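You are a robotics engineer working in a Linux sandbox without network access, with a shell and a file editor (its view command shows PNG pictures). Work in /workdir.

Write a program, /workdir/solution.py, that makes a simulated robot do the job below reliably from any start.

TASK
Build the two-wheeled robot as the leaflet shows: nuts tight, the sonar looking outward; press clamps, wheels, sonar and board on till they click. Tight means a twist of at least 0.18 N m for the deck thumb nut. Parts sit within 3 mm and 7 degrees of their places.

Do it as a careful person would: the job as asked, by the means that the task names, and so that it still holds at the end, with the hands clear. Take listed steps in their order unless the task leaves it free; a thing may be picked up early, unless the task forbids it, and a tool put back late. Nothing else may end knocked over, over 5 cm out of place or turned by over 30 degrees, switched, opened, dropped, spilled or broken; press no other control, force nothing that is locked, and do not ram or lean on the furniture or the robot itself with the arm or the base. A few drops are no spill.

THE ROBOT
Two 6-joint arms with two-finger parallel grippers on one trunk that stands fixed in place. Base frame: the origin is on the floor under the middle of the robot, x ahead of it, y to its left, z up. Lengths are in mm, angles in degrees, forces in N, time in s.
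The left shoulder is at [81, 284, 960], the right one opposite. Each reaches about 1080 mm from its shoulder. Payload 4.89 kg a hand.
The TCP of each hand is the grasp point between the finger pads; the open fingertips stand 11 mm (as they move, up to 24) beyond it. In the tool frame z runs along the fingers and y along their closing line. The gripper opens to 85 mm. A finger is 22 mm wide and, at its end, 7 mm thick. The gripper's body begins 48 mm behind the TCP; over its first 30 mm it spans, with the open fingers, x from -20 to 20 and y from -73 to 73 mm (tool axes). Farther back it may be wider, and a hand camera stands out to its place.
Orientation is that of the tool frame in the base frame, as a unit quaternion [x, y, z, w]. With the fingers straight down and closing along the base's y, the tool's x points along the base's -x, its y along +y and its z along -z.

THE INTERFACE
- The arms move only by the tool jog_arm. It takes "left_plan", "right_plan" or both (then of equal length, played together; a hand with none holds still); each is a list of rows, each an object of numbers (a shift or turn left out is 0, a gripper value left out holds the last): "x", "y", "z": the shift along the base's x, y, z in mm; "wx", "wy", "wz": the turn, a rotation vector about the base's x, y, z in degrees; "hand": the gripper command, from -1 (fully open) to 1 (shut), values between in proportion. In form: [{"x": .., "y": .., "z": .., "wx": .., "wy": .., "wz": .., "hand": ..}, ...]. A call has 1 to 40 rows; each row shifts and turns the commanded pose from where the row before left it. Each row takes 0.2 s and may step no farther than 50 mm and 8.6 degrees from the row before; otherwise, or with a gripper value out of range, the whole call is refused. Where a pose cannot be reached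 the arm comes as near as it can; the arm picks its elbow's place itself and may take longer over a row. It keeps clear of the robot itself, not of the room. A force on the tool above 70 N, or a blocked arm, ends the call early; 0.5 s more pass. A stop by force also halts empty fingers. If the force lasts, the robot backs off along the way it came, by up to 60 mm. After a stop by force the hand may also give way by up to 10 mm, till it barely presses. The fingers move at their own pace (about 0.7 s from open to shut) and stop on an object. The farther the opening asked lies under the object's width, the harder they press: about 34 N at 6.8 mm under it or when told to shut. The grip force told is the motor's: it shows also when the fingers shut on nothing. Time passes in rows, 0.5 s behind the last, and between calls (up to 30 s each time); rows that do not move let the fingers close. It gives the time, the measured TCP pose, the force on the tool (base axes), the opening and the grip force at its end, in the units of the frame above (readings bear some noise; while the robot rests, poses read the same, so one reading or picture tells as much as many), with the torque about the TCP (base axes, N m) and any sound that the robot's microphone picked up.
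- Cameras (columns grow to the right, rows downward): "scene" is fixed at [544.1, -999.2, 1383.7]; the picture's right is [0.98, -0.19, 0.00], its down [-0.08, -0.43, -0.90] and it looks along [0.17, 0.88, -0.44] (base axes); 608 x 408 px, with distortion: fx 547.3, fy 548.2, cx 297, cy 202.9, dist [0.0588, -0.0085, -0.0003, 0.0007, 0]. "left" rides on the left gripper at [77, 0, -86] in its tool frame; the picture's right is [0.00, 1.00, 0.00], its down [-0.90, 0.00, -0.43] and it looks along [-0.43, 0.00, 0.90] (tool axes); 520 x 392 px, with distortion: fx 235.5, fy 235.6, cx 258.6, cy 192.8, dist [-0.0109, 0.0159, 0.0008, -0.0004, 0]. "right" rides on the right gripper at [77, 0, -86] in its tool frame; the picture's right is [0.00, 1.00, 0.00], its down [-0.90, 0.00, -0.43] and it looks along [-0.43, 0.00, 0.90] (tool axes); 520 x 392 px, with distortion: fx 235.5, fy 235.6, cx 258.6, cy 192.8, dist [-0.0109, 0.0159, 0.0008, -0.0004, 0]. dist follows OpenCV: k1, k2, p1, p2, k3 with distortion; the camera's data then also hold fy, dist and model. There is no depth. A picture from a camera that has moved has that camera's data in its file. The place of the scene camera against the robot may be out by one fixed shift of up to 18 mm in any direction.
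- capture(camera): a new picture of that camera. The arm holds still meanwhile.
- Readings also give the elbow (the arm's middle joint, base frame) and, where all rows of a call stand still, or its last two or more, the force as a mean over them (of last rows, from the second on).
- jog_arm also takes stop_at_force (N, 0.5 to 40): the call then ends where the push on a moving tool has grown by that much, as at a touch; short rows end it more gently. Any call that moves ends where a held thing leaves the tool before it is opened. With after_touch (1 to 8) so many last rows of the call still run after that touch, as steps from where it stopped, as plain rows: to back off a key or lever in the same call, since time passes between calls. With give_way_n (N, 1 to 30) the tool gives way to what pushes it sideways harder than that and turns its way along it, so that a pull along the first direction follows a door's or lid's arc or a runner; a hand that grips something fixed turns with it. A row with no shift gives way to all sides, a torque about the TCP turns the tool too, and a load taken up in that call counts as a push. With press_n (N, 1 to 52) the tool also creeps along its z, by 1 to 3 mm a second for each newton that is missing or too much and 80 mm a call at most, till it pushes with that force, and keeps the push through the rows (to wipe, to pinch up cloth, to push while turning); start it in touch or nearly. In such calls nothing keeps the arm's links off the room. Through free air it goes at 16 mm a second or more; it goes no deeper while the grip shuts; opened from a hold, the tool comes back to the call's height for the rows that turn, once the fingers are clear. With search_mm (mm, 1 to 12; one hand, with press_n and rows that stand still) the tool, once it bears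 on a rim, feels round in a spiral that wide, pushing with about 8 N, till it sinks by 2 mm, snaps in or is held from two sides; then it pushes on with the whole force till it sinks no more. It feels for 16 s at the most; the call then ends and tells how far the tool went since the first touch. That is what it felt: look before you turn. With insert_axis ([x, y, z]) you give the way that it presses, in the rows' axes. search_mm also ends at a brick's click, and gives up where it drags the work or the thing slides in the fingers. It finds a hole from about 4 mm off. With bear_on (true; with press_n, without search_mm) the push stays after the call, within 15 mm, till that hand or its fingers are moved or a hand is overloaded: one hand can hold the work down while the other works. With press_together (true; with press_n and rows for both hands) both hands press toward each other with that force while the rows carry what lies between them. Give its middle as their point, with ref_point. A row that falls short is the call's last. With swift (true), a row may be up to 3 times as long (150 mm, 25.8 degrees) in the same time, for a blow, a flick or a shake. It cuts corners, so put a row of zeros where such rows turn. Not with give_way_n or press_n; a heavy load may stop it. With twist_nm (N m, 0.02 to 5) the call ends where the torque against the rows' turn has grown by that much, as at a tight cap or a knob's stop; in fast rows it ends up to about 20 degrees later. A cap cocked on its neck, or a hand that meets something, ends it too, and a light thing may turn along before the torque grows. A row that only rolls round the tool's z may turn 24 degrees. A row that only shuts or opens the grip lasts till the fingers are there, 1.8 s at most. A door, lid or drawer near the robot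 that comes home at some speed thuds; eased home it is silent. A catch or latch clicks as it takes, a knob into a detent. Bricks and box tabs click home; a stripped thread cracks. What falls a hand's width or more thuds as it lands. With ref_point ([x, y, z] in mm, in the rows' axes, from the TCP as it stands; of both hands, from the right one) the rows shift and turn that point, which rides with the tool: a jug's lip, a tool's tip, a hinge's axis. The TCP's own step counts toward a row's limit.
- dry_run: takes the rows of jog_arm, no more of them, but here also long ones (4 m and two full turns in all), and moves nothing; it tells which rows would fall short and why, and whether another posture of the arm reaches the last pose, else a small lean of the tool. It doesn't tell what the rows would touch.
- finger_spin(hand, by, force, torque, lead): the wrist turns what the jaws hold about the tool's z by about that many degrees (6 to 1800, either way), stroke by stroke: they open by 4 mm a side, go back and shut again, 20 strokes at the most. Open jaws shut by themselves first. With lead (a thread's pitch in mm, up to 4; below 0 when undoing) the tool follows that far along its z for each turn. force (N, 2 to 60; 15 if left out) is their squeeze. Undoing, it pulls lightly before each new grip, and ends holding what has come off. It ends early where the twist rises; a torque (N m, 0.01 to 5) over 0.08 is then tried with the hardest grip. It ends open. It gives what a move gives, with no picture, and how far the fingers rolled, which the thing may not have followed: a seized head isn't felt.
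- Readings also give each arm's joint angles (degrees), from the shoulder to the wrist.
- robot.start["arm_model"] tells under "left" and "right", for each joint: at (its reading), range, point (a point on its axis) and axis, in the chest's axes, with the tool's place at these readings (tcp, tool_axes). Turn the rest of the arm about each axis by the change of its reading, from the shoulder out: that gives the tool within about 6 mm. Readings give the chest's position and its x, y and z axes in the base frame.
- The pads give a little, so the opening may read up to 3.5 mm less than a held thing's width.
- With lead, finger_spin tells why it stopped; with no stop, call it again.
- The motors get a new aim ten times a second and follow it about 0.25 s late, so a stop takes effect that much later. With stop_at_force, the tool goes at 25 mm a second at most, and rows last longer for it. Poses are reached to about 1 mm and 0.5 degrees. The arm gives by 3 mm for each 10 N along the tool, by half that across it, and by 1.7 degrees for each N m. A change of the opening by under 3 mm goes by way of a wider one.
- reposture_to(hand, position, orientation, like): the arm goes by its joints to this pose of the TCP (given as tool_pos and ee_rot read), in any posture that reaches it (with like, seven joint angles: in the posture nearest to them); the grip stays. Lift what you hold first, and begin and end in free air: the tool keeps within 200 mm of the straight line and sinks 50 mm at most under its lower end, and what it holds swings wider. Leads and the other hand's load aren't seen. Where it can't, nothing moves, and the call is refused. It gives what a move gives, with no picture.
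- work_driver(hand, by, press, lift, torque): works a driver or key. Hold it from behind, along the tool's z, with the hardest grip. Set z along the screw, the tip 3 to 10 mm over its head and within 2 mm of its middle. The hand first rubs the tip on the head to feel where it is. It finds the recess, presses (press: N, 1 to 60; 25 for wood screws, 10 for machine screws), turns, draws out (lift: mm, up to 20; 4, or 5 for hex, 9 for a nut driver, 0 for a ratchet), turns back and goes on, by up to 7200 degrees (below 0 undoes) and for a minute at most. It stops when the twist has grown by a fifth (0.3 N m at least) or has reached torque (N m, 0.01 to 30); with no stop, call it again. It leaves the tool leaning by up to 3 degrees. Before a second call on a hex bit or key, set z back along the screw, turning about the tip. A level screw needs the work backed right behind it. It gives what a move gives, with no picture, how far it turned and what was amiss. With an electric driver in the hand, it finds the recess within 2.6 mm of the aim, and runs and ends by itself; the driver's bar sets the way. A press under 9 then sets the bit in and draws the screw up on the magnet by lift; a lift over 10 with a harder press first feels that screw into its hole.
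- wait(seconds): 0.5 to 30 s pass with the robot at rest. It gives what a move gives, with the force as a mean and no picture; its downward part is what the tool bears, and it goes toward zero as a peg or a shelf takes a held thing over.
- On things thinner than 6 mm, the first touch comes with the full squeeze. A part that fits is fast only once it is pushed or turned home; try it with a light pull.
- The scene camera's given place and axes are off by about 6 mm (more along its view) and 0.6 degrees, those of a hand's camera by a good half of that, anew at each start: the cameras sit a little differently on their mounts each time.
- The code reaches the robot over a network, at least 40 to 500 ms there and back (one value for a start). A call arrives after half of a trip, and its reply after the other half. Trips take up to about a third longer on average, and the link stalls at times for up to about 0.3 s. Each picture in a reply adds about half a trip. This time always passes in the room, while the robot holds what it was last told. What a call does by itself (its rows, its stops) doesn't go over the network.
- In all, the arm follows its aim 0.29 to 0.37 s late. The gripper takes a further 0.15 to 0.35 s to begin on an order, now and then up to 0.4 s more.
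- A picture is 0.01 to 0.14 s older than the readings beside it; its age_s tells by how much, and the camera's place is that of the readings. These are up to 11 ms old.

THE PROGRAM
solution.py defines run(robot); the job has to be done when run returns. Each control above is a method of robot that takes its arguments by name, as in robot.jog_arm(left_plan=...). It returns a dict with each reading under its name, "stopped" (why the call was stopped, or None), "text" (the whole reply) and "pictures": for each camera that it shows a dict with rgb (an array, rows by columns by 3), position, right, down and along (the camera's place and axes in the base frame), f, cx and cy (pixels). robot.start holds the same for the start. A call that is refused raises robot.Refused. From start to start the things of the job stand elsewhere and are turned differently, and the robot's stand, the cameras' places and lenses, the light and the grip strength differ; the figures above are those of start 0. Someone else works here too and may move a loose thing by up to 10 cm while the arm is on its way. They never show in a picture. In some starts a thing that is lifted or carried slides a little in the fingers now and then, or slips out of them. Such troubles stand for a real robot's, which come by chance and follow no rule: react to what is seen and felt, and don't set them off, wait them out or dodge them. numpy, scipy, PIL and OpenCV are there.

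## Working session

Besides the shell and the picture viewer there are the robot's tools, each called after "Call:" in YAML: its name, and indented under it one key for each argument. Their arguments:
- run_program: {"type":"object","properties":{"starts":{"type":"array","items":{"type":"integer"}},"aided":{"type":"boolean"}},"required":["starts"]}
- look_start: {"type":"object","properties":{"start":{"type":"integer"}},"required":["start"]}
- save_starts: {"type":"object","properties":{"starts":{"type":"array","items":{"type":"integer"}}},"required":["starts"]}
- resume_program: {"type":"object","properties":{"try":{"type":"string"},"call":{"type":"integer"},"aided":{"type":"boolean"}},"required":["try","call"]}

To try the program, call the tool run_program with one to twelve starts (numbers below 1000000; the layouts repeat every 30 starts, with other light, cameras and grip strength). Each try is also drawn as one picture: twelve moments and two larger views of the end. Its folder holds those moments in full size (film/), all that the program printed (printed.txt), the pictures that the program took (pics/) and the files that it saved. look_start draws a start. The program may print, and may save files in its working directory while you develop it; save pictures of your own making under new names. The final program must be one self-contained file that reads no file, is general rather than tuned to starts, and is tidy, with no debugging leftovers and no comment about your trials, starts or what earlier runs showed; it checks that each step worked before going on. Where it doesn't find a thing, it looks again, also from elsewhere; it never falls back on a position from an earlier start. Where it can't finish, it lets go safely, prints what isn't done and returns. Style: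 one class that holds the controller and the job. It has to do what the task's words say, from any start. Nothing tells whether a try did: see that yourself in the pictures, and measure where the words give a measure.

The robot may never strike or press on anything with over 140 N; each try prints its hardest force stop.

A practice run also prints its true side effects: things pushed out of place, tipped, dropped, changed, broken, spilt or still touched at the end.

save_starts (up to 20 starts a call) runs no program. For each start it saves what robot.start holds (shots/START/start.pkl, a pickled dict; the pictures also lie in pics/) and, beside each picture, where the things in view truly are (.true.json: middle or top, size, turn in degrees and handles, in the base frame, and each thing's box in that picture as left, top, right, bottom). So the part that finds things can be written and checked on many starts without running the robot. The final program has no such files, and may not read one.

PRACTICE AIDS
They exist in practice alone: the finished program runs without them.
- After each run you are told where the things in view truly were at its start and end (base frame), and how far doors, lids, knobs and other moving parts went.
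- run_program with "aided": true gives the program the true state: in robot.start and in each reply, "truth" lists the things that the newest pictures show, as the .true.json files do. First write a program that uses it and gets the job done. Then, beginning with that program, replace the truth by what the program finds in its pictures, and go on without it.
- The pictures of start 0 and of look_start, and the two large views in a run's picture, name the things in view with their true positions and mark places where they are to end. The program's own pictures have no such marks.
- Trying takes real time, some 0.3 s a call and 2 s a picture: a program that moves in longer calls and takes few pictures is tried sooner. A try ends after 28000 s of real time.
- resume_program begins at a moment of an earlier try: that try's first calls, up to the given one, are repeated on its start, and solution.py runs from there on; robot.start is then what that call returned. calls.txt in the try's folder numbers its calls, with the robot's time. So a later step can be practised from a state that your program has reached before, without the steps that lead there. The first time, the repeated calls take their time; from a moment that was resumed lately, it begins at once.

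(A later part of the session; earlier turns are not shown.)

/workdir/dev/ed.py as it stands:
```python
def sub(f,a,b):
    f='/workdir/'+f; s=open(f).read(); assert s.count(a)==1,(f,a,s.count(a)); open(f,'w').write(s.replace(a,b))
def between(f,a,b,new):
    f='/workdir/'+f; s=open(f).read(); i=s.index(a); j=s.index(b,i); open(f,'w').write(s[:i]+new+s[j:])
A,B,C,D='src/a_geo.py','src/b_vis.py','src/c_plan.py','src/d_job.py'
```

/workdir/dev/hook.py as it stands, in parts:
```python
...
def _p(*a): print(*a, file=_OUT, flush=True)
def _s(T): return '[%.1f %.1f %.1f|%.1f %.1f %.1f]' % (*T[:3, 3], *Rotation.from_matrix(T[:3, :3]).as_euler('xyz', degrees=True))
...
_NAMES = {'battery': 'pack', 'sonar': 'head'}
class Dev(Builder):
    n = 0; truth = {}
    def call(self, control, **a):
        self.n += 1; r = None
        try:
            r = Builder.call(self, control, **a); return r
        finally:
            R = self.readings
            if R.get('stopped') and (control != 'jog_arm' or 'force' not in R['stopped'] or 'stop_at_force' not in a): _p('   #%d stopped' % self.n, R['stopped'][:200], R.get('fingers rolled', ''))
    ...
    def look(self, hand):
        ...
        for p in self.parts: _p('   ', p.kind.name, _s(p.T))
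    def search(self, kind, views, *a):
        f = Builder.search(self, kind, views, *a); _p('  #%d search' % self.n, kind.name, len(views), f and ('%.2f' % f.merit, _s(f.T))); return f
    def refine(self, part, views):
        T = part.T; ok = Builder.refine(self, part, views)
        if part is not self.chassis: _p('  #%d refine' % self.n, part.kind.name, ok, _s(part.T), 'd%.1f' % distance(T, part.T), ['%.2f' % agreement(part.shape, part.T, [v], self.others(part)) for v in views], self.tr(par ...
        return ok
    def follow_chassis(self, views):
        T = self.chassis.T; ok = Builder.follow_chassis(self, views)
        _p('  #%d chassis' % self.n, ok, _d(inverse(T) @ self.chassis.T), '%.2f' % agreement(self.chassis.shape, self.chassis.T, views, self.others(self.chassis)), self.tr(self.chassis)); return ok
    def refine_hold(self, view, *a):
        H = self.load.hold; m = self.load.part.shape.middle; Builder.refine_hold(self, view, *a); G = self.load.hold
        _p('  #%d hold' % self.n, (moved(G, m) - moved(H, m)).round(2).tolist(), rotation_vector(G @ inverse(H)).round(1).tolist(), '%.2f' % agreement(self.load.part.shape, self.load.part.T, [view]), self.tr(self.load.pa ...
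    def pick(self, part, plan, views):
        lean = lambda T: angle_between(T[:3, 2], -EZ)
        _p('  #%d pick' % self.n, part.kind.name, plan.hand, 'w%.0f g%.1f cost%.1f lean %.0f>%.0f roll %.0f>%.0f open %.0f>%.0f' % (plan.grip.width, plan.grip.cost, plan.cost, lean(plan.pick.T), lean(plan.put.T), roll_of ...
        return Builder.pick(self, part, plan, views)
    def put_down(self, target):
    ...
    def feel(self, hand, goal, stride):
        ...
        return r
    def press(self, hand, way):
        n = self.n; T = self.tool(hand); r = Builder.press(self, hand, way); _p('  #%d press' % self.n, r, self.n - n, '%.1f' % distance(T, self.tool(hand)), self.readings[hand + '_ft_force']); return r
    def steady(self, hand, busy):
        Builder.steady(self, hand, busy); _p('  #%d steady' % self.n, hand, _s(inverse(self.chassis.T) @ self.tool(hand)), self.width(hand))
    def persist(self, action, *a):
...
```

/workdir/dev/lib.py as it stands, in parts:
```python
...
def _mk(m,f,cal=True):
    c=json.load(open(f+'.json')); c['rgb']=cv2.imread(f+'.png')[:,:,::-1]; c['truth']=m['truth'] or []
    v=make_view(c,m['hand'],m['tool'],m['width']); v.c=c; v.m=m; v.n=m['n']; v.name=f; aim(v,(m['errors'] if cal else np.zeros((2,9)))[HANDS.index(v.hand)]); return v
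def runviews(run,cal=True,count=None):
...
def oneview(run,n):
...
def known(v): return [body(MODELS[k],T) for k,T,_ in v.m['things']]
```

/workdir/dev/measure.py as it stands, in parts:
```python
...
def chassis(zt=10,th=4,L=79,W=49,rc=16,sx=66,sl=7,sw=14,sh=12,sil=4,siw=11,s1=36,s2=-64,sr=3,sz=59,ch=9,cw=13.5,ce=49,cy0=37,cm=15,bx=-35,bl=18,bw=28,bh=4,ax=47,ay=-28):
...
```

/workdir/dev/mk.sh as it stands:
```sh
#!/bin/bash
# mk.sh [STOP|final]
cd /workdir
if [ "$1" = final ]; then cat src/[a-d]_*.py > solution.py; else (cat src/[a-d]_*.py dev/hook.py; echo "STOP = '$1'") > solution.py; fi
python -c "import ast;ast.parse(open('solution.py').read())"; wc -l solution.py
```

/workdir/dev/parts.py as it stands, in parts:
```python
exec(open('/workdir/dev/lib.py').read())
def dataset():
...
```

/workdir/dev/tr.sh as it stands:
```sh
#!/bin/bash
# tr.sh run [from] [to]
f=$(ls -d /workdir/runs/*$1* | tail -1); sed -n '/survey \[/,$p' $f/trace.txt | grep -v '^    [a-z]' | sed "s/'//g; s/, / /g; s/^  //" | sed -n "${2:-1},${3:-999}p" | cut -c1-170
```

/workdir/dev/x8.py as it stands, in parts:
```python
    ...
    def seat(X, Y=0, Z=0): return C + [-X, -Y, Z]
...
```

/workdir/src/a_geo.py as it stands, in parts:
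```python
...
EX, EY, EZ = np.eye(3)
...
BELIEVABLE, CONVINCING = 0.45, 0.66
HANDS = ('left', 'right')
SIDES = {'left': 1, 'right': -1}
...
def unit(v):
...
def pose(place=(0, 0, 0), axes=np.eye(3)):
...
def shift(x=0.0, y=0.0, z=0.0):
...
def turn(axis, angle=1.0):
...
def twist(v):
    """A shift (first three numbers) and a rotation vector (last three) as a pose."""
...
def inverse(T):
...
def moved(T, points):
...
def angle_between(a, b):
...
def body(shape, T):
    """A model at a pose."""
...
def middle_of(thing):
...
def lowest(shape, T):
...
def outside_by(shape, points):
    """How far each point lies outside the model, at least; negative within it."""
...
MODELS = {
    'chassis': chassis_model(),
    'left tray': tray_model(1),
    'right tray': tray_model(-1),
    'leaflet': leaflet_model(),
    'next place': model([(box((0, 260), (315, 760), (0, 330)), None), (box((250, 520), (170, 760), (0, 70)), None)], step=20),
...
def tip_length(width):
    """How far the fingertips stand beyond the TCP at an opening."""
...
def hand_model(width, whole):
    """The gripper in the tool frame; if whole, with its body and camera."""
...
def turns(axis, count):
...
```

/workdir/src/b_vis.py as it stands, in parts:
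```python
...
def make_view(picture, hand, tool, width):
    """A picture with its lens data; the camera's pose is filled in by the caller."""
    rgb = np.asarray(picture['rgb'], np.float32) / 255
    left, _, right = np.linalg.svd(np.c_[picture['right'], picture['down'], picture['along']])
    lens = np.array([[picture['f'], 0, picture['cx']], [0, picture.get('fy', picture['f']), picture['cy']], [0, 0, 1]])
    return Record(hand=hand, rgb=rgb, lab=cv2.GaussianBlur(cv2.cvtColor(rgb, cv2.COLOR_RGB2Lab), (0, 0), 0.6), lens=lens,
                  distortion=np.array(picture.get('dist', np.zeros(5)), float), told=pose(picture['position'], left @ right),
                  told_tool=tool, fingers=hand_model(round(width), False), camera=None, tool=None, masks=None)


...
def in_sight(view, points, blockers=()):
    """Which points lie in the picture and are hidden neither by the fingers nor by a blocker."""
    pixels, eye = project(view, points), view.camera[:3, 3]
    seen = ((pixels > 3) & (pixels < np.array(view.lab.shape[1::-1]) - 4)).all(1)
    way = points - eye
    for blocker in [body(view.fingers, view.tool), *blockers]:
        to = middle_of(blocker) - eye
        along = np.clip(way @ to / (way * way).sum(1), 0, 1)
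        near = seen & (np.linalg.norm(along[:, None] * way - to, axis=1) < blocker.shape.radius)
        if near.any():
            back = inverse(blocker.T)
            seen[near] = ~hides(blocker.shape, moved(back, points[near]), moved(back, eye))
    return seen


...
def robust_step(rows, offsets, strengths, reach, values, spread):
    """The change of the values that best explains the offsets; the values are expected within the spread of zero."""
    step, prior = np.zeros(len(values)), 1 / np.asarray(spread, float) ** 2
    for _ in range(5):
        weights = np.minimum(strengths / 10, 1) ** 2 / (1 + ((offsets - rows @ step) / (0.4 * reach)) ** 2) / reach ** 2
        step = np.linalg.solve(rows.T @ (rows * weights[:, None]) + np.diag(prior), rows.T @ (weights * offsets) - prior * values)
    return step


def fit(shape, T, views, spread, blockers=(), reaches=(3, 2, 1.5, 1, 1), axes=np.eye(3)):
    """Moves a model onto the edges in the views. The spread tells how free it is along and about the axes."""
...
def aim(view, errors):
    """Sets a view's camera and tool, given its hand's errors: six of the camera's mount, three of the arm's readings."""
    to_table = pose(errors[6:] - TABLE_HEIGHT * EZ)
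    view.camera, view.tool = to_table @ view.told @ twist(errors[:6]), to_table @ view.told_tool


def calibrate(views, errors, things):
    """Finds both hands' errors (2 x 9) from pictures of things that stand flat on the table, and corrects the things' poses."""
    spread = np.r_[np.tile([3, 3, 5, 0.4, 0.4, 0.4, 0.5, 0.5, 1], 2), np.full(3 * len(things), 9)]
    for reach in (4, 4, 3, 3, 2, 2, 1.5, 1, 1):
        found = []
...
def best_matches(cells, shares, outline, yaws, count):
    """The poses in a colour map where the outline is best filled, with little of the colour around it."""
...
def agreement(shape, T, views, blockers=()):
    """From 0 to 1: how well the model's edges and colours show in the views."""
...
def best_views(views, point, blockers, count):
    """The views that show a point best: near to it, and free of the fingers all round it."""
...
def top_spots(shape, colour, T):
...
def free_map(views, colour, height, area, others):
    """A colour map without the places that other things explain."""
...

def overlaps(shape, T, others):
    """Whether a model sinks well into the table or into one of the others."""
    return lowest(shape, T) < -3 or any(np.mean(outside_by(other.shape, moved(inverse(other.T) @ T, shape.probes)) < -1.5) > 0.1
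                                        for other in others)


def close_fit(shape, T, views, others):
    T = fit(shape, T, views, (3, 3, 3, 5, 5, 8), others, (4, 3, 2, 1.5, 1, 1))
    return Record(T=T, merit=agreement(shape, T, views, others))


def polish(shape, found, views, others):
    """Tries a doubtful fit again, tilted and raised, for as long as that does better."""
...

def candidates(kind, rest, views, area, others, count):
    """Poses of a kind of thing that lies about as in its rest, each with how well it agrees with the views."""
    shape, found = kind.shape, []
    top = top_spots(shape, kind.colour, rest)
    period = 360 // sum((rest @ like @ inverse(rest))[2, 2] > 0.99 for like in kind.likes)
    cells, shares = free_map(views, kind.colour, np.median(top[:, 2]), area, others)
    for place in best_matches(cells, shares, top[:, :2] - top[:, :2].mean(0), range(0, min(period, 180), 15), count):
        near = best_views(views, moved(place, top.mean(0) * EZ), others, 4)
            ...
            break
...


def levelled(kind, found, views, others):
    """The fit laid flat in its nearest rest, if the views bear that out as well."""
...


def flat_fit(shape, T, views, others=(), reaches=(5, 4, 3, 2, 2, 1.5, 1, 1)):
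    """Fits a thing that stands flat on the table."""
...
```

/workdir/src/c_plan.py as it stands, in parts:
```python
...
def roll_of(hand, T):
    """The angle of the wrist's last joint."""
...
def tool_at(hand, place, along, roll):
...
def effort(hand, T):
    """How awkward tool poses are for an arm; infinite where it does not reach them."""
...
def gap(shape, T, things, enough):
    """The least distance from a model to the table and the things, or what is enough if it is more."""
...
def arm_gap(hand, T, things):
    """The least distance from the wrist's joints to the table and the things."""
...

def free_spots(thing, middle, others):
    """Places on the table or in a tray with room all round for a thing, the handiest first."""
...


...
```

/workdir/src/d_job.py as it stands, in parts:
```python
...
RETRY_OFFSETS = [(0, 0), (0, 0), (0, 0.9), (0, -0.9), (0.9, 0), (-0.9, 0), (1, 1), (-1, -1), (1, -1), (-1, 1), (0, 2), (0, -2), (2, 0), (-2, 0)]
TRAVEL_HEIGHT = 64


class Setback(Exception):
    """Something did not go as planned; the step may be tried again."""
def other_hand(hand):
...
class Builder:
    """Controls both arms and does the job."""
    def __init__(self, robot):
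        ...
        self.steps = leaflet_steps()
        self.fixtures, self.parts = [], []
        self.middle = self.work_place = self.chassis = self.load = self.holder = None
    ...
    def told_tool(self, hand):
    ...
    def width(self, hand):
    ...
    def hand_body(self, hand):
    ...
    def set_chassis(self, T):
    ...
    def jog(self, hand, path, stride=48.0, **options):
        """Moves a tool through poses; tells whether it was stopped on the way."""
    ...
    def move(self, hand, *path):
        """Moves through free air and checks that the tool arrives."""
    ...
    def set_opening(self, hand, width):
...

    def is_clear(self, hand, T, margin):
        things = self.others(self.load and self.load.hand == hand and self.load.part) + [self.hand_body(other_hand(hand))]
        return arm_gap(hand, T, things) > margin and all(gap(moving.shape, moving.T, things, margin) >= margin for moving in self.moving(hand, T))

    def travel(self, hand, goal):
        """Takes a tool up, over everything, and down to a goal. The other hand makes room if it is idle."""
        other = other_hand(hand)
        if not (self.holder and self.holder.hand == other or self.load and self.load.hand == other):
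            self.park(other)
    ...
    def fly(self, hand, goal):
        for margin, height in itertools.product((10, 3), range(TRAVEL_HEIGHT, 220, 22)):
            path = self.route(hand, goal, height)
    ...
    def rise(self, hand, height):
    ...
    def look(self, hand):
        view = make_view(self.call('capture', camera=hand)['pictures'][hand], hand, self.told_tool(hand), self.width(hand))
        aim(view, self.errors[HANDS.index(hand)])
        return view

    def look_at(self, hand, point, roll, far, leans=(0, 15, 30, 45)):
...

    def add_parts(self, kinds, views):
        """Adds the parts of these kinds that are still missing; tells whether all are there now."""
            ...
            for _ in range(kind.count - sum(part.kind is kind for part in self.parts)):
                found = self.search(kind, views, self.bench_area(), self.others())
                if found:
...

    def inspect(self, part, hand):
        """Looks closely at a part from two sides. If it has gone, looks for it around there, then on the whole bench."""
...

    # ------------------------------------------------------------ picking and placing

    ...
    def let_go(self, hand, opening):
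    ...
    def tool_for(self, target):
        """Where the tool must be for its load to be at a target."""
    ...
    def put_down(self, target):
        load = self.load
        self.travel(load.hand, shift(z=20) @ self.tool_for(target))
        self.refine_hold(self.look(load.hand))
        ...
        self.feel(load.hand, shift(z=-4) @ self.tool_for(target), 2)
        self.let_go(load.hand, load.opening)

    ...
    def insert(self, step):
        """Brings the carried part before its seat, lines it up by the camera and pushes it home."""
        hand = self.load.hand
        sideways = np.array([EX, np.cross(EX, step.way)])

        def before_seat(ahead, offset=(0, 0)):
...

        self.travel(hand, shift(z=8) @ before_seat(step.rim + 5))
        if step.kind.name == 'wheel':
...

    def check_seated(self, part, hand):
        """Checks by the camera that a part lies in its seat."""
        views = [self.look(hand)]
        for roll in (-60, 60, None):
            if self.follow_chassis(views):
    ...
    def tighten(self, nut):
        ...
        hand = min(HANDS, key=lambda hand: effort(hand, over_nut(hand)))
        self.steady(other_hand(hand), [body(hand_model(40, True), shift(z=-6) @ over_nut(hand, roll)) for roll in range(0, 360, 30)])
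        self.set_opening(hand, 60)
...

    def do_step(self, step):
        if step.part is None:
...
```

View /workdir/pics/m.png

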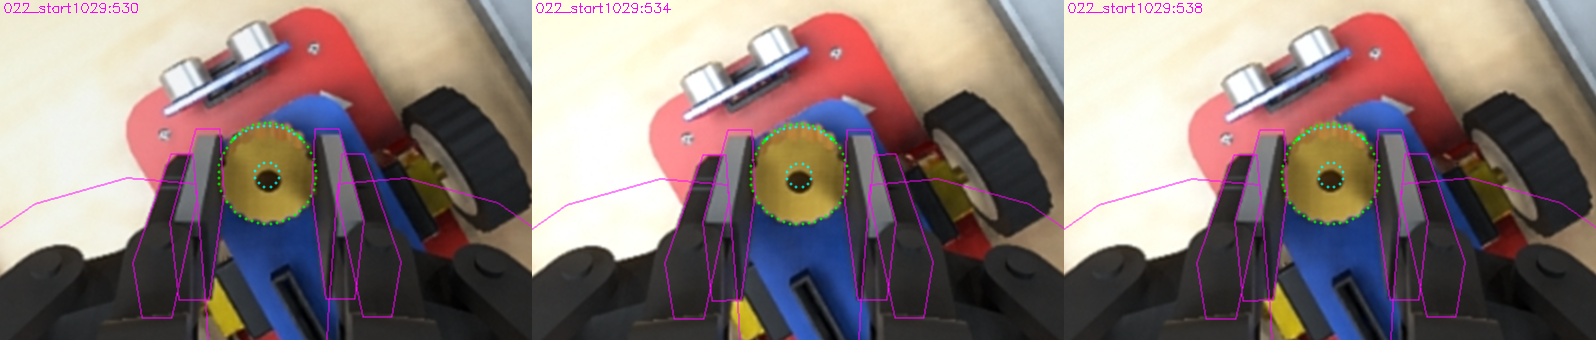

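```bash
cd /workdir; export OMP_NUM_THREADS=1; python - <<'EOF'
exec(open('dev/ed.py').read())
# ---- vision
between(B,"def overlaps","def close_fit",'''def sinking(shape, T, others):
    """How deep a model sinks into the table or into one of the others."""
    depths = [-lowest(shape, T)]
    for other in others:
        relative = inverse(other.T) @ T
        depths += [-outside_by(other.shape, moved(relative, shape.probes)).min(), -outside_by(shape, moved(inverse(relative), other.shape.probes)).min()]
    return max(depths)


''')
between(B,"def candidates","def levelled",'''def candidates(kind, rest, views, area, others):
    """Fits of a kind of thing that lies about as in its rest, the likeliest places first, each with its best views."""
    shape, top = kind.shape, top_spots(kind.shape, kind.colour, rest)
    period = 360 // sum((rest @ like @ inverse(rest))[2, 2] > 0.99 for like in kind.likes)
    cells, shares = free_map(views, kind.colour, np.median(top[:, 2]), area, others)
    for place in best_matches(cells, shares, top[:, :2] - top[:, :2].mean(0), range(0, min(period, 180), 15), 7):
        near = best_views(views, moved(place, top.mean(0) * EZ), others, 4)
        starts = [place @ turn(EZ, yaw) @ shift(*-top[:, :2].mean(0)) @ rest for yaw in range(0, period, 180 if shape.radius > 50 else 30)]
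        rough = [fit(shape, T, near[:3], (5, 5, 3, 3, 3, 12), others, (4, 3, 2)) for T in starts]
        rough.sort(key=lambda T: -agreement(shape, T, near, others))
        yield max((close_fit(shape, T, near, others) for T in rough[:2]), key=merit_of), near


def search(kind, views, area, others, heights=(2,)):
    """The fit of a kind of thing within an area that the views bear out best, or None."""
    def is_possible(found):
        return found.merit > kind.believable and sinking(kind.shape, found.T, others) < kind.shape.radius / 25 + 2.8

    doubtful = []
    for height, rest in itertools.product(heights, kind.rests):
        for found, near in candidates(kind, shift(z=height) @ rest, views, area, others):
            if found.merit > CONVINCING and is_possible(found):
                return found
            doubtful.append((found, near))
    doubtful.sort(key=lambda pair: -pair[0].merit)
    fits = [polish(kind.shape, found, near, others) for found, near in doubtful[:3]] + [found for found, _ in doubtful]
    return max(filter(is_possible, fits), key=merit_of, default=None)


''')
sub(B,'''    view.camera, view.tool = to_table @ view.told @ twist(errors[:6]), to_table @ view.told_tool
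''','''    view.camera, view.tool = to_table @ view.told @ twist(errors[:6]), to_table @ view.told_tool


def view_from(view, tool):
    """The view, without its picture, that the same camera would have with the tool at another pose."""
    return Record(**{**vars(view), 'tool': tool, 'camera': tool @ inverse(view.tool) @ view.camera})
''')
# ---- planning
sub(C,"def free_spots(",'''def leaning(bearing, lean):
    """The direction of fingers that lean from the vertical and point toward a bearing."""
    return moved(turn(EZ, bearing) @ turn(EY, -lean), -EZ)


def watching_poses(view, thing, eye, blockers):
    """Tool poses from which the view's hand sees a thing well, and from another side than an eye does; the best first."""
    point, hand, rated = middle_of(thing), view.hand, []
    probes = moved(thing.T, thing.shape.probes[::1 + len(thing.shape.probes) // 25])
    for bearing, far, height, lean, roll in itertools.product(range(0, 181, 30), (65, 100, 135), (15, 50), (20, 45), range(-140, 141, 70)):
        bearing *= -SIDES[hand]
        T = tool_at(hand, point - far * leaning(bearing, 90) + height * EZ, leaning(bearing, lean), roll)
        if np.isfinite(effort(hand, T)):
            trial = view_from(view, T)
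            ray = point - trial.camera[:3, 3]
            spread = np.linalg.norm(np.cross(unit(ray), unit(point - eye)))
            rated.append((in_sight(trial, probes, blockers).mean() * spread / np.linalg.norm(ray), T))
    return [T for merit, T in sorted(rated, key=lambda pair: -pair[0]) if merit > 0.001]


def pressing_poses(hand, points):
    """Tool poses at which an edge of the shut fingertips rests on one of the points, the wrist on its own side; the handiest first."""
    fingers, tools = hand_model(0, False), []
    for point, bearing, lean, roll in itertools.product(points, range(0, 181, 30), (10, 20, 30, 40), turns(EZ, 4)):
        T = turn(EZ, -SIDES[hand] * bearing) @ turn(EY, 180 - lean) @ roll
        corners = moved(T, fingers.corners)
        tools.append(pose(point - corners[corners[:, 2] < corners[:, 2].min() + 0.1].mean(0)) @ T)
    efforts = effort(hand, np.array(tools))
    return [tools[i] for i in np.argsort(efforts) if np.isfinite(efforts[i])]


def free_spots(''')
# ---- job
between(D,"    def search(","    def add_parts","")
s=open('/workdir/'+D).read().replace("self.search(","search("); open('/workdir/'+D,'w').write(s)
sub(D,"self.fixtures, self.parts = [], []","self.fixtures, self.parts, self.last_views = [], [], {}")
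sub(D,"        aim(view, self.errors[HANDS.index(hand)])\n        return view","        aim(view, self.errors[HANDS.index(hand)])\n        self.last_views[hand] = view\n        return view")
sub(D,"if not (self.holder and self.holder.hand == other or self.load and self.load.hand == other):","if not (self.holder == other or self.load and self.load.hand == other):")
sub(D,"itertools.product((10, 3), range","itertools.product((15, 4), range")
sub(D,'''    def is_clear(self, hand, T, margin):
        things = self.others(self.load and self.load.hand == hand and self.load.part) + [self.hand_body(other_hand(hand))]
''','''    def is_clear(self, hand, T, margin):
        things = self.others(self.load and self.load.hand == hand and self.load.part) + [self.hand_body(other_hand(hand))]
''')
between(D,"    def follow_chassis","    def inspect",'''    def hiders(self, views, *left_out):
        """What may hide something in each of the views: the things, and the hands but the view's own."""
        for view in views:
            view.hiders = [self.hand_body(other_hand(view.hand))]
        return self.others(*left_out)

    def follow_chassis(self, views):
        """Fits the chassis, with what is on it, to the views; tells whether they show it there."""
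        others = self.others(self.chassis)
        found = flat_fit(self.chassis.shape, self.chassis.T, views, others)
        if min(found.merit, agreement(found.shape, found.T, views[-1:], others) + 0.05) < BELIEVABLE:
            return False
        self.set_chassis(found.T)
        return True

''')
between(D,"    def hiders","    def follow_chassis","")
sub(D,"make_view(self.call('capture', camera=hand)['pictures'][hand], hand, self.told_tool(hand), self.width(hand))",
      "make_view(self.call('capture', camera=hand)['pictures'][hand], hand, self.told_tool(hand), self.width(hand))\n        view.other_hand = [self.hand_body(other_hand(hand))]")
sub(B,"camera=None, tool=None, masks=None)","other_hand=[], camera=None, tool=None, masks=None)")
sub(B,"[body(view.fingers, view.tool), *blockers]","[body(view.fingers, view.tool), *view.other_hand, *blockers]")
sub(B,"hidden neither by the fingers nor by a blocker","hidden neither by the hands nor by a blocker")
between(D,"    def refine_hold","    # ------------------------------------------------------------ picking",'''    def refine_hold(self, views):
        """Fits the carried part to both hands' pictures, in case it has slid in the fingers."""
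        load, shape, others = self.load, self.load.part.shape, self.others(self.load.part)
        tool = self.tool(load.hand)
        pads = tool @ shift(z=tip_length(load.width) - 5)
        starts = [pads @ shift(z=z) @ turn(EY, angle) @ inverse(pads) @ load.part.T for z, angle in itertools.product((0, 5), (0, -12, 12))]
        fits = [fit(shape, start, views, (2, 0.3, 3, 1, 6, 1), others, axes=tool[:3, :3]) for start in starts]
        slid = max(fits, key=lambda T: agreement(shape, T, views, others))
        if agreement(shape, slid, views, others) > agreement(shape, load.part.T, views, others) + 0.1:
            load.part.T, load.hold = slid, inverse(tool) @ slid

    def watch(self, hand, busy):
        """Brings a hand's camera to where it sees the carried part from the side; tells whether there is such a place."""
        part, eye = self.load.part, self.tool(other_hand(hand)) @ inverse(self.last_views[other_hand(hand)].tool) @ self.last_views[other_hand(hand)].camera
        view = view_from(self.last_views[hand], self.tool(hand))
        view.fingers, view.other_hand = hand_model(85, False), [self.hand_body(other_hand(hand))]
        things = self.others() + busy
        for T in watching_poses(view, part, eye[:3, 3], self.others(part)):
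            if gap(hand_model(85, True), T, things, 18) >= 18 and arm_gap(hand, T, things) > 25:
                self.set_opening(hand, 85)
                return self.fly(hand, T)
        raise Setback('the other hand finds no place to look from')

''')
sub(D,"; tells whether there is such a place.\"\"\"",".\"\"\"")
between(D,"        self.travel(load.hand, shift(z=20) @ self.tool_for(target))","        self.let_go(load.hand, load.opening)",'''        self.travel(load.hand, shift(z=16) @ self.tool_for(target))
        self.feel(load.hand, shift(z=-4) @ self.tool_for(target), 2.5)
''')
between(D,"    def steady","    def press",'''    def steady(self, hand, points, busy):
        """Holds the chassis down with the shut fingertips at one of its points, clear of the poses that the other hand will take."""
        fingers, things = hand_model(0, True), self.others()
        for room, T in itertools.product((35, 20, 8), pressing_poses(hand, moved(self.chassis.T, np.array(points, float)))):
            if (all(gap(fingers, shift(z=z) @ T, busy, room) >= room for z in (0, 30)) and gap(fingers, shift(z=5) @ T, things, 4) >= 4
                    and arm_gap(hand, T, things + busy) > 20):
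                break
        else:
            raise Setback('the chassis cannot be held')
        before = self.chassis.T
        self.set_opening(hand, 0)
        self.travel(hand, shift(z=25) @ T)
        if not self.follow_chassis([self.look(hand)]):
            raise Setback('the chassis has moved')
        T, self.holder = self.chassis.T @ inverse(before) @ T, hand
        self.move(hand, shift(z=7) @ T)
        if abs(self.feel(hand, shift(z=-4) @ T, 2) - 4) > 3:
            raise Setback('the fingers did not find the chassis')
        self.jog(hand, [shift(z=-4.5) @ self.aims[hand]], 1.5)

    def stop_steadying(self):
        if self.holder:
            hand, self.holder = self.holder, None
            self.aims[hand] = shift(z=-4) @ self.tool(hand)
            self.rise(hand, 35)

''')
between(D,"        self.travel(hand, shift(z=8) @ before_seat(step.rim + 5))","    def check_seated",'''        def line_up():
            views = [self.look(hand), self.look(helper)]
            if not self.holder:
                self.refine_hold(views)
            if not self.follow_chassis(views):
                raise Setback('the chassis has moved')

        self.travel(hand, shift(z=8) @ before_seat(step.rim + 8))
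        busy = [body(hand_model(round(self.load.opening), True), T) for T in (before_seat(0), shift(z=35) @ before_seat(0), self.tool(hand))]
        self.watch(helper, busy)
        if step.kind.name == 'wheel':
            line_up()
            self.steady(helper, [(-35, -8 * np.sign(step.seat[1, 3]), 32)], busy)
        self.clicked = False
        for offset in RETRY_OFFSETS:
            line_up()
            self.move(hand, before_seat(step.rim + 3.5, offset))
            short = self.feel(hand, before_seat(-2, offset), 1.5 + step.rim / 20) - 2
            if self.clicked or short < step.caught and (not step.clicks or self.press(hand, self.chassis.T[:3, :3] @ step.way)):
                return
            self.jog(hand, [before_seat(step.rim + 3.5, offset)], 6)
        raise Setback(f'the {step.kind.name} does not go in')

''')
sub(D,"        hand = self.load.hand\n        sideways","        hand, helper = self.load.hand, other_hand(self.load.hand)\n        sideways")
sub(D,"        views = [self.look(hand)]\n        for roll in (-60, 60, None):","        views = [self.look(hand), self.look(other_hand(hand))]\n        for roll in (-60, 60, None):")
sub(D,"self.steady(other_hand(hand), [body(hand_model(40, True)","corners = [(-62 if nut.seat[0, 3] > 0 else 50, 39 * side, 12) for side in (-1, 1)]\n        self.steady(other_hand(hand), corners, [body(hand_model(40, True)")
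between(D,"        for _ in range(5):\n            reply = self.call('finger_spin'","    def do_step",'''        for _ in range(4):
            reason = self.call('finger_spin', hand=hand, by=1080, lead=1, torque=TIGHT)['stopped'] or ''
            if reason:
                break
        self.let_go(hand, 40)
        self.stop_steadying()
        twists = [float(number) for number in re.findall(r'([\\d.]+) N m', reason)] + [TIGHT] * ('torque asked' in reason)
        if max(twists, default=0) < 0.2:
            raise Setback('the nut is not tight')
        nut.seat = shift(*nut.seat[:2, 3], 56)
        self.set_chassis(self.chassis.T)
        self.check_seated(nut, hand)

''')
sub(D,"TRAVEL_HEIGHT = 64\n","TRAVEL_HEIGHT = 64\nTIGHT = 0.25\n")
# ---- harness
H='dev/hook.py'
between(H,"    def search(self","    def refine(self","")
sub(H,"class Dev(Builder):","""_search = search
def search(kind, views, *a):
    t = time.process_time(); f = _search(kind, views, *a); _p('  search', kind.name, len(views), f and ('%.2f' % f.merit, _s(f.T)), '%.0fs' % (time.process_time() - t)); return f
import warnings; warnings.simplefilter('ignore')
class Dev(Builder):""")
sub(H,"def refine_hold(self, view, *a):\n        H = self.load.hold; m = self.load.part.shape.middle; Builder.refine_hold(self, view, *a); G = self.load.hold","def refine_hold(self, views):\n        H = self.load.hold; m = self.load.part.shape.middle; Builder.refine_hold(self, views); G = self.load.hold")
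sub(H,"'%.2f' % agreement(self.load.part.shape, self.load.part.T, [view]),","['%.2f' % agreement(self.load.part.shape, self.load.part.T, [v], self.others(self.load.part)) for v in views],")
sub(H,"def steady(self, hand, busy):\n        Builder.steady(self, hand, busy); _p('  #%d steady' % self.n, hand, _s(inverse(self.chassis.T) @ self.tool(hand)), self.width(hand))","def steady(self, hand, *a):\n        Builder.steady(self, hand, *a); _p('  #%d steady' % self.n, hand, _s(inverse(self.chassis.T) @ self.tool(hand)), self.readings[hand + '_ft_force'])\n    def stop_steadying(self):\n        if self.holder: _p('  #%d unsteady' % self.n, self.readings[self.holder + '_ft_force'])\n        Builder.stop_steadying(self)")
sub(H,"        return Builder.pick(self, part, plan, views)","        r = Builder.pick(self, part, plan, views)\n        if r and part is self.chassis: _p('  weight', self.readings[plan.hand + '_ft_force'])\n        return r")
sub('dev/lib.py',"v.c=c; v.m=m;","v.other_hand=[body(hand_model(round(m['other'][1]),True),m['other'][0])]; v.c=c; v.m=m;")
EOF
dev/mk.sh
cat > /tmp/t.py <<'EOF'
exec(''.join(open(f).read() for f in sorted(glob.glob('/workdir/src/[a-d]_*.py'))) if 0 else open('/workdir/dev/lib.py').read())
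run='runs/022_start1021'
for n in (319,344,412,519,596,748,866,891):
    v=oneview(run,n); K=known(v); k,H=v.m['load']; b=min([b for b in K if b.shape is MODELS[k]],key=lambda b:np.linalg.norm(middle_of(b)-v.tool[:3,3]))
    h=HANDS[1-HANDS.index(v.hand)]; w=view_from(v,v.tool); w.hand=h; w.fingers=hand_model(85,False); me=body(hand_model(round(v.m['width']+10),True),v.tool); w.other_hand=[me]
    t=time.time(); P=watching_poses(w,b,v.camera[:3,3],[c for c in K if c is not b]); things=K+[me,body(me.shape,shift(z=-20)@me.T),body(me.shape,shift(z=20)@me.T)]
    for i,T in enumerate(P):
        if gap(hand_model(85,True),T,things,18)>=18 and arm_gap(h,T,things)>25: break
    ray=middle_of(b)-view_from(w,T).camera[:3,3]
    print(k,h,len(P),i,'%.1fs'%(time.time()-t),'d %.0f sep %.0f elev %.0f'%(np.linalg.norm(ray),angle_between(unit(ray),unit(middle_of(b)-v.camera[:3,3])),90-angle_between(unit(ray),-EZ)),(T[:3,3]-middle_of(b)).round(),T[:3,2].round(2),round(roll_of(h,T)))
print(pressing_poses('left',[np.array([600,0,12.])])[0].round(2))
EOF
python /tmp/t.py
```

```text
1438 solution.py
battery right 307 23 0.7s d 184 sep 75 elev 52 [117. -68.  50.] [-0.3   0.17 -0.94] -70
motor left 312 7 0.6s d 173 sep 79 elev 45 [  0. 100.  15.] [ 0.   -0.71 -0.71] 140
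clamp left 303 11 0.7s d 174 sep 77 elev 45 [  0. 100.  15.] [ 0.   -0.71 -0.71] 140
wheel left 250 38 0.7s d 195 sep 75 elev 51 [  0. 135.  50.] [ 0.   -0.34 -0.94] 70
sonar left 280 0 0.6s d 173 sep 77 elev 18 [-56.  32.  15.] [ 0.61 -0.35 -0.71] 70
pillar right 252 9 0.6s d 162 sep 75 elev 68 [100.  -0.  50.] [-0.34  0.   -0.94] 0
deck right 347 40 0.8s d 204 sep 79 elev 27 [   0. -135.   15.] [ 0.    0.71 -0.71] -140
nut right 306 11 0.7s d 164 sep 78 elev 47 [ 50. -87.  15.] [-0.35  0.61 -0.71] -70
[[-8.5000e-01  5.0000e-01  1.5000e-01  6.0574e+02]
 [ 4.9000e-01  8.7000e-01 -9.0000e-02 -3.3100e+00]
 [-1.7000e-01  0.0000e+00 -9.8000e-01  3.7760e+01]
 [ 0.0000e+00  0.0000e+00  0.0000e+00  1.0000e+00]]
```

Call:
run_program:
  starts: [1021,1022,1026,1029]
  aided: true

```text
start 1021: the program ran to its end; ended at 654 s after 312 calls; force stops 0; side effects: bot battery is still touched; picture: runs/023_start1021/film.png
truly, at the start (base frame, mm): robot chassis middle [729.0, -119.0, 770.0], turned -90.0 degrees; drive motor middle [625.0, 98.0, 754.0], turned -96.0 degrees; deck pillar middle [774.0, 314.0, 756.0], turned 65.0 degrees; drive motor middle [625.0, -258.0, 754.0], turned -87.0 degrees; deck pillar middle [588.0, -461.0, 756.0], turned 126.0 degrees; battery pack middle [528.0, 171.0, 750.0], turned 88.0 degrees; top deck middle [563.0, -44.0, 746.0], turned 48.0 degrees; motor clamp middle [684.0, 205.0, 758.0], turned -134.0 degrees; motor clamp middle [700.0, -375.0, 758.0], turned 130.0 degrees; drive wheel middle [625.0, 215.0, 770.0], turned 72.0 degrees; drive wheel middle [625.0, -375.0, 770.0], turned 69.0 degrees; deck thumb nut middle [594.0, 175.0, 751.0], turned 90.0 degrees; deck thumb nut middle [739.0, -437.0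, 747.0], turned -155.0 degrees; control board middle [923.0, -387.0, 749.0], turned -6.0 degrees; sonar head middle [534.0, -318.0, 747.0], turned -90.0 degrees; first robot tray middle [690.0, 145.0, 747.0], turned -90.0 degrees
truly, at the end (base frame, mm): robot chassis middle [610.0, -79.0, 770.0], turned -89.0 degrees; drive motor middle [625.0, 98.0, 754.0], turned -96.0 degrees; deck pillar middle [774.0, 314.0, 756.0], turned 65.0 degrees; drive motor middle [625.0, -258.0, 754.0], turned -87.0 degrees; deck pillar middle [588.0, -461.0, 756.0], turned 126.0 degrees; battery pack middle [439.0, 399.0, 922.0], turned 108.0 degrees; top deck middle [608.0, 338.0, 746.0], turned 90.0 degrees; motor clamp middle [684.0, 205.0, 758.0], turned -134.0 degrees; motor clamp middle [700.0, -375.0, 758.0], turned 130.0 degrees; drive wheel middle [625.0, 215.0, 770.0], turned 72.0 degrees; drive wheel middle [625.0, -375.0, 770.0], turned 69.0 degrees; deck thumb nut middle [594.0, 175.0, 751.0], turned 90.0 degrees; deck thumb nut middle [739.0, -437.0, 747.0], turned -155.0 degrees; control board middle [923.0, -387.0, 749.0], turned -6.0 degrees; sonar head middle [534.0, -318.0, 747.0], turned -90.0 degrees; second robot tray middle [690.0, -305.0, 747.0], turned -90.0 degrees
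Setback: the right hand has no free way.
Setback: the right hand has no free way.
Setback: the right hand has no free way.
Setback: the right hand has no free way.
Setback: the right hand has no free way.
Setback: the right hand has no free way.
Not done: battery, motor, motor, clamp, clamp, wheel, wheel, sonar, pillar, pillar, deck, nut, nut, board

start 1022: the program ran to its end; ended at 1572 s after 791 calls; force stops 0; side effects: none; picture: runs/023_start1022/film.png
truly, at the start (base frame, mm): robot chassis middle [678.0, 25.0, 770.0], turned -80.0 degrees; drive motor middle [575.0, 198.0, 754.0], turned -90.0 degrees; deck pillar middle [530.0, 379.0, 756.0], turned 125.0 degrees; drive motor middle [556.0, -169.0, 754.0], turned -90.0 degrees; deck pillar middle [817.0, -275.0, 756.0], turned -105.0 degrees; battery pack middle [664.0, 165.0, 754.0], turned 25.0 degrees; top deck middle [824.0, 268.0, 752.0], turned 79.0 degrees; motor clamp middle [740.0, 188.0, 758.0], turned 85.0 degrees; motor clamp middle [633.0, -170.0, 758.0], turned 109.0 degrees; drive wheel middle [575.0, 315.0, 770.0], turned 69.0 degrees; drive wheel middle [551.0, -285.0, 770.0], turned 67.0 degrees; deck thumb nut middle [553.0, 80.0, 747.0], turned 73.0 degrees; deck thumb nut middle [496.0, 23.0, 747.0], turned 8.0 degrees; control board middle [707.0, -273.0, 753.0], turned -111.0 degrees; sonar head middle [694.0, -73.0, 747.0], turned 2.0 degrees; second robot tray middle [619.0, -218.0, 747.0], turned -92.0 degrees
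truly, at the end (base frame, mm): robot chassis middle [606.0, 18.0, 770.0], turned -91.0 degrees; drive motor middle [607.0, 51.0, 766.0], turned 89.0 degrees; deck pillar middle [570.0, 20.0, 768.0], turned 108.0 degrees; drive motor middle [606.0, -14.0, 766.0], turned 91.0 degrees; deck pillar middle [670.0, 18.0, 768.0], turned -95.0 degrees; battery pack middle [641.0, 18.0, 762.0], turned 89.0 degrees; top deck middle [621.0, 19.0, 790.0], turned 89.0 degrees; motor clamp middle [607.0, 44.0, 767.0], turned 90.0 degrees; motor clamp middle [606.0, -8.0, 767.0], turned -90.0 degrees; drive wheel middle [607.0, 77.0, 766.0], turned 175.0 degrees; drive wheel middle [605.0, -40.0, 766.0], turned 30.0 degrees; deck thumb nut middle [492.0, 91.0, 747.0], turned 70.0 degrees; deck thumb nut middle [570.0, 19.0, 802.0], turned -8.0 degrees; control board middle [708.0, -273.0, 753.0], turned -111.0 degrees; sonar head middle [535.0, 20.0, 770.0], turned -90.0 degrees; first robot tray middle [640.0, 245.0, 747.0], turned -90.0 degrees
Setback: the chassis has moved.
Setback: the left arm was stopped: stopped in row 3 (left hand): the held thing left the tool; the commanded pose is now the measured one.
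Setback: the chassis has moved.
Setback: the sonar does not go in.
Setback: the deck slipped out of the fingers.
Setback: the chassis cannot be held.
Setback: the chassis cannot be held.
Setback: the chassis cannot be held.
Setback: the chassis cannot be held.
Setback: the chassis cannot be held.
Setback: the chassis cannot be held.
Not done: nut, nut, board

start 1026: the program ran to its end; ended at 566 s after 254 calls; force stops 0; side effects: bot battery is still touched; picture: runs/023_start1026/film.png
truly, at the start (base frame, mm): robot chassis middle [664.0, -83.0, 770.0], turned 90.0 degrees; drive motor middle [625.0, 98.0, 754.0], turned -93.0 degrees; deck pillar middle [697.0, 186.0, 760.0], turned -112.0 degrees; drive motor middle [625.0, -258.0, 754.0], turned -88.0 degrees; deck pillar middle [541.0, -432.0, 756.0], turned 82.0 degrees; battery pack middle [675.0, 117.0, 754.0], turned 85.0 degrees; top deck middle [720.0, 293.0, 753.0], turned 6.0 degrees; motor clamp middle [810.0, -142.0, 754.0], turned -105.0 degrees; motor clamp middle [547.0, -73.0, 754.0], turned -4.0 degrees; drive wheel middle [625.0, 215.0, 770.0], turned 71.0 degrees; drive wheel middle [625.0, -375.0, 770.0], turned 69.0 degrees; deck thumb nut middle [529.0, 64.0, 747.0], turned -144.0 degrees; deck thumb nut middle [632.0, -480.0, 747.0], turned -172.0 degrees; control board middle [814.0, -321.0, 753.0], turned 12.0 degrees; sonar head middle [568.0, -242.0, 755.0], turned -120.0 degrees; first robot tray middle [690.0, 145.0, 747.0], turned -90.0 degrees
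truly, at the end (base frame, mm): robot chassis middle [656.0, -84.0, 770.0], turned -90.0 degrees; drive motor middle [625.0, 98.0, 754.0], turned -93.0 degrees; deck pillar middle [697.0, 186.0, 760.0], turned -112.0 degrees; drive motor middle [625.0, -258.0, 754.0], turned -88.0 degrees; deck pillar middle [541.0, -432.0, 756.0], turned 82.0 degrees; battery pack middle [441.0, 400.0, 920.0], turned 107.0 degrees; top deck middle [720.0, 293.0, 753.0], turned 6.0 degrees; motor clamp middle [810.0, -142.0, 754.0], turned -105.0 degrees; motor clamp middle [547.0, -73.0, 754.0], turned -4.0 degrees; drive wheel middle [625.0, 215.0, 770.0], turned 71.0 degrees; drive wheel middle [625.0, -375.0, 770.0], turned 69.0 degrees; deck thumb nut middle [529.0, 64.0, 747.0], turned -144.0 degrees; deck thumb nut middle [632.0, -480.0, 747.0], turned -172.0 degrees; control board middle [814.0, -321.0, 753.0], turned 12.0 degrees; sonar head middle [568.0, -242.0, 755.0], turned -120.0 degrees; second robot tray middle [690.0, -305.0, 747.0], turned -90.0 degrees
Setback: the right hand has no free way.
Setback: the right hand has no free way.
Setback: the right hand has no free way.
Setback: the right hand has no free way.
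Setback: the right hand has no free way.
Setback: the right hand has no free way.
Not done: battery, motor, motor, clamp, clamp, wheel, wheel, sonar, pillar, pillar, deck, nut, nut, board

start 1029: the program ran to its end; ended at 1602 s after 925 calls; force stops 0; side effects: bot wheel is still touched; picture: runs/023_start1029/film.png
truly, at the start (base frame, mm): robot chassis middle [812.0, -72.0, 770.0], turned 158.0 degrees; drive motor middle [675.0, 98.0, 754.0], turned -93.0 degrees; deck pillar middle [652.0, -140.0, 756.0], turned -2.0 degrees; drive motor middle [675.0, -258.0, 754.0], turned -89.0 degrees; deck pillar middle [579.0, -64.0, 756.0], turned 100.0 degrees; battery pack middle [932.0, 155.0, 750.0], turned -171.0 degrees; top deck middle [754.0, 281.0, 754.0], turned -176.0 degrees; motor clamp middle [718.0, 179.0, 758.0], turned -174.0 degrees; motor clamp middle [679.0, -189.0, 756.0], turned 3.0 degrees; drive wheel middle [675.0, 215.0, 770.0], turned 71.0 degrees; drive wheel middle [675.0, -375.0, 770.0], turned 69.0 degrees; deck thumb nut middle [654.0, 305.0, 747.0], turned -57.0 degrees; deck thumb nut middle [776.0, -345.0, 751.0], turned 61.0 degrees; control board middle [817.0, -504.0, 749.0], turned 58.0 degrees; sonar head middle [848.0, -294.0, 751.0], turned -65.0 degrees; first robot tray middle [740.0, 145.0, 747.0], turned -90.0 degrees
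truly, at the end (base frame, mm): robot chassis middle [730.0, -64.0, 770.0], turned -90.0 degrees; drive motor middle [730.0, -32.0, 766.0], turned -87.0 degrees; deck pillar middle [652.0, -140.0, 756.0], turned -2.0 degrees; drive motor middle [730.0, -96.0, 766.0], turned 90.0 degrees; deck pillar middle [579.0, -64.0, 756.0], turned 100.0 degrees; battery pack middle [765.0, -64.0, 762.0], turned -90.0 degrees; top deck middle [793.0, 356.0, 746.0], turned 177.0 degrees; motor clamp middle [730.0, -38.0, 767.0], turned 90.0 degrees; motor clamp middle [730.0, -90.0, 767.0], turned 90.0 degrees; drive wheel middle [430.0, 397.0, 925.0], turned -18.0 degrees; drive wheel middle [730.0, -122.0, 766.0], turned 14.0 degrees; deck thumb nut middle [654.0, 305.0, 747.0], turned -57.0 degrees; deck thumb nut middle [776.0, -345.0, 751.0], turned 61.0 degrees; control board middle [817.0, -504.0, 749.0], turned 58.0 degrees; sonar head middle [848.0, -294.0, 751.0], turned -65.0 degrees; second robot tray middle [740.0, -305.0, 747.0], turned -90.0 degrees
Setback: the chassis has moved.
Setback: the chassis has moved.
Setback: the left arm fell short.
Setback: the left arm fell short.
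Setback: the left arm fell short.
Setback: the left arm fell short.
Setback: the wheel does not go in.
Setback: the chassis has moved.
Not done: wheel, sonar, pillar, pillar, deck, nut, nut, board
```

```bash
cd /workdir; cat > dev/sum.py <<'EOF'
import sys,glob,re
for run in sorted(glob.glob('/workdir/runs/*'+sys.argv[1]+'*')):
    out=[]
    for l in open(run+'/trace.txt'):
        w=l.split()
        if 'do_step' in l or l.strip().endswith('prepare'): out.append('| %s%s'%(w[-1][:4],w[1]))
        elif 'SETBACK' in l: out.append('!!'+' '.join(w[2:])[:34].replace('the ','')+w[0])
        elif ' pick ' in l:
            m=re.search(r'lean (\d+)>(\d+)',l); out.append('P'+w[3][0]+(':'+w[2][:3] if not any(w[2][:4] in o for o in [x for x in out if x[0]=='|'][-1:]) else '')+('' if max(int(m[1]),int(m[2]))<6 else '%s>%s'%(m[1],m[2]))+('' if w[5]=='g0.0' else w[5]))
        elif ' put ' in l: out.append('put')
        elif ' hold ' in l and not re.search(r'hold \[-?0.0, -?0.0, -?0.0\]',l):
            v=[float(x) for x in re.findall(r'-?\d+\.\d+',l)]; d=sum(x*x for x in v[:3])**.5; r=sum(x*x for x in v[3:6])**.5
            if d>1.2 or r>3: out.append('h%.0f/%.0f'%(d,r))
        elif ' feel ' in l: out.append('%.0f'%(float(w[2])-2))
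        elif ' press ' in l: out.append('pr'+w[2][0])
        elif 'heard' in l: out.append(w[-1].upper())
        elif ' steady ' in l: out.append('st')
        elif 'search' in l and out: out.append('s'+('-' if 'None' in l else re.search(r"'0(\.\d\d)",l)[1]))
        elif 'stopped' in l: out.append('['+' '.join(w[2:])[:60]+']')
        elif l.startswith('end'): out.append('|'+l.strip())
        elif 'Error' in l: out.append(l.strip())
    s=' '.join(out); s=re.sub(r'((?:\| \w{3,4})#\d+ [^|]*!![^|#]*#\d+ )(?:\| \w{3,4}#\d+ [^|]*!![^|#]*#\d+ ){3,}',r'\1(…) ',s) if len(sys.argv)<3 else s
    print(run.split('/')[-1],s)
EOF
python dev/sum.py 023_start1022 x; python dev/sum.py 023_start1029 x; dev/tr.sh 023_start1021 | grep -v "refine\|chassis True" | sed -n 6,18p
```

```text
023_start1022 | prep#68 Pl:nut put 2 Pl:cha put 2 | batt#110 Pl h1/0 1 | moto#134 Pr 1 | moto#161 Pl 4 h1/3 1 | clam#192 Prg0.9 SNAP 0 | clam#219 Plg0.9 SNAP 1 | whee#246 Pr 1 st 8 14 -0 prF !!chassis has moved#303 put 2 s.57 | whee#323 Pr [stopped in row 3 (left hand): the held thing left the tool; ] !!left arm was stopped: stopped #346 put 2 | whee#362 Pr 0 st SNAP 0 | whee#401 Pl 3 st SNAP -1 | sona#441 Pr40>50 6 !!chassis has moved#470 put 3 | sona#483 Pr40>50 h3/14 10 10 10 10 9 9 10 10 9 9 9 10 9 -0 prF !!sonar does not go in#583 put 4 | sona#598 Pr40>50 6 5 SNAP prT | pill#637 Pl 0 | pill#667 Pr -1 | deck#692 Pl [stopped in row 8 (left hand): the held thing left the tool; ] !!deck slipped out of finger#708 | deck#715 s.88 Pl 0 | nut#743 Pl 0 !!chassis cannot be held#767 | nut#773 !!chassis cannot be held#773 | nut#777 !!chassis cannot be held#777 | nut#781 !!chassis cannot be held#781 | nut#785 !!chassis cannot be held#785 | nut#789 !!chassis cannot be held#789 |end t1572 calls 791 pics 198 real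 1525 cpu 128
023_start1029 | prep#56 Pr:cha put 7 | batt#78 Pl10>10 0 | moto#104 Pr 6 1 | moto#133 Pl 1 | clam#159 Pr9>0g0.9 SNAP 0 | clam#185 Plg0.9 h1/1 SNAP -0 | whee#207 Pr 1 st 10 13 13 -2 prF !!chassis has moved#269 put 2 s.53 | whee#287 Pr 1 st 7 14 13 14 12 14 14 13 14 7 14 -2 prF !!chassis has moved#391 put 2 s.52 | whee#410 Pr 1 st SNAP -0 | whee#442 Pl 1 st !!left arm fell short#477 put 2 | whee#491 Pl 1 st !!left arm fell short#522 put -2 | whee#534 s.92 Pl38>50g0.9 2 st 13 14 14 14 14 14 14 14 14 14 14 !!left arm fell short#642 put 1 | whee#658 s.91 Pl38>50g0.9 !!left arm fell short#679 put 6 | whee#691 Pl38>50g0.9 h1/4 2 st 13 15 13 15 14 14 13 15 14 14 14 14 14 14 !!wheel does not go in#806 put 1 | whee#820 Pl37>50g0.9 h1/5 2 st 12 7 14 14 13 15 7 14 15 -2 prF !!chassis has moved#921 |end t1602 calls 925 pics 249 real 1772 cpu 126
#108 pick chassis right w6 g0.0 cost1.4 lean 0>0 roll 76>69 open 22>16
weight [-0.2 0.5 -1.0]
#117 put [609.0 -81.1 0.0|0.0 0.0 180.0]
#121 feel 4.1 [1.6 1.5 4.1] [0.0 0.0 0.5] [-0.04 0.07 0.0] True 5.6
t280 #128 do_step battery
#135 pick battery left w50 g0.0 cost1.2 lean 2>0 roll 13>31 open 66>60
#144 SETBACK the right hand has no free way
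#144 put [527.6 170.5 10.8|-0.1 -0.0 178.1]
#148 feel 4.2 [0.3 0.7 4.2] [0.6 0.5 0.7] [-0.02 0.01 0.04] True 49.9
t346 #160 do_step battery
#169 pick battery left w50 g0.0 cost1.2 lean 2>0 roll 13>31 open 66>60
#179 SETBACK the right hand has no free way
#179 put [528.6 170.6 10.2|0.0 0.0 178.3]
```

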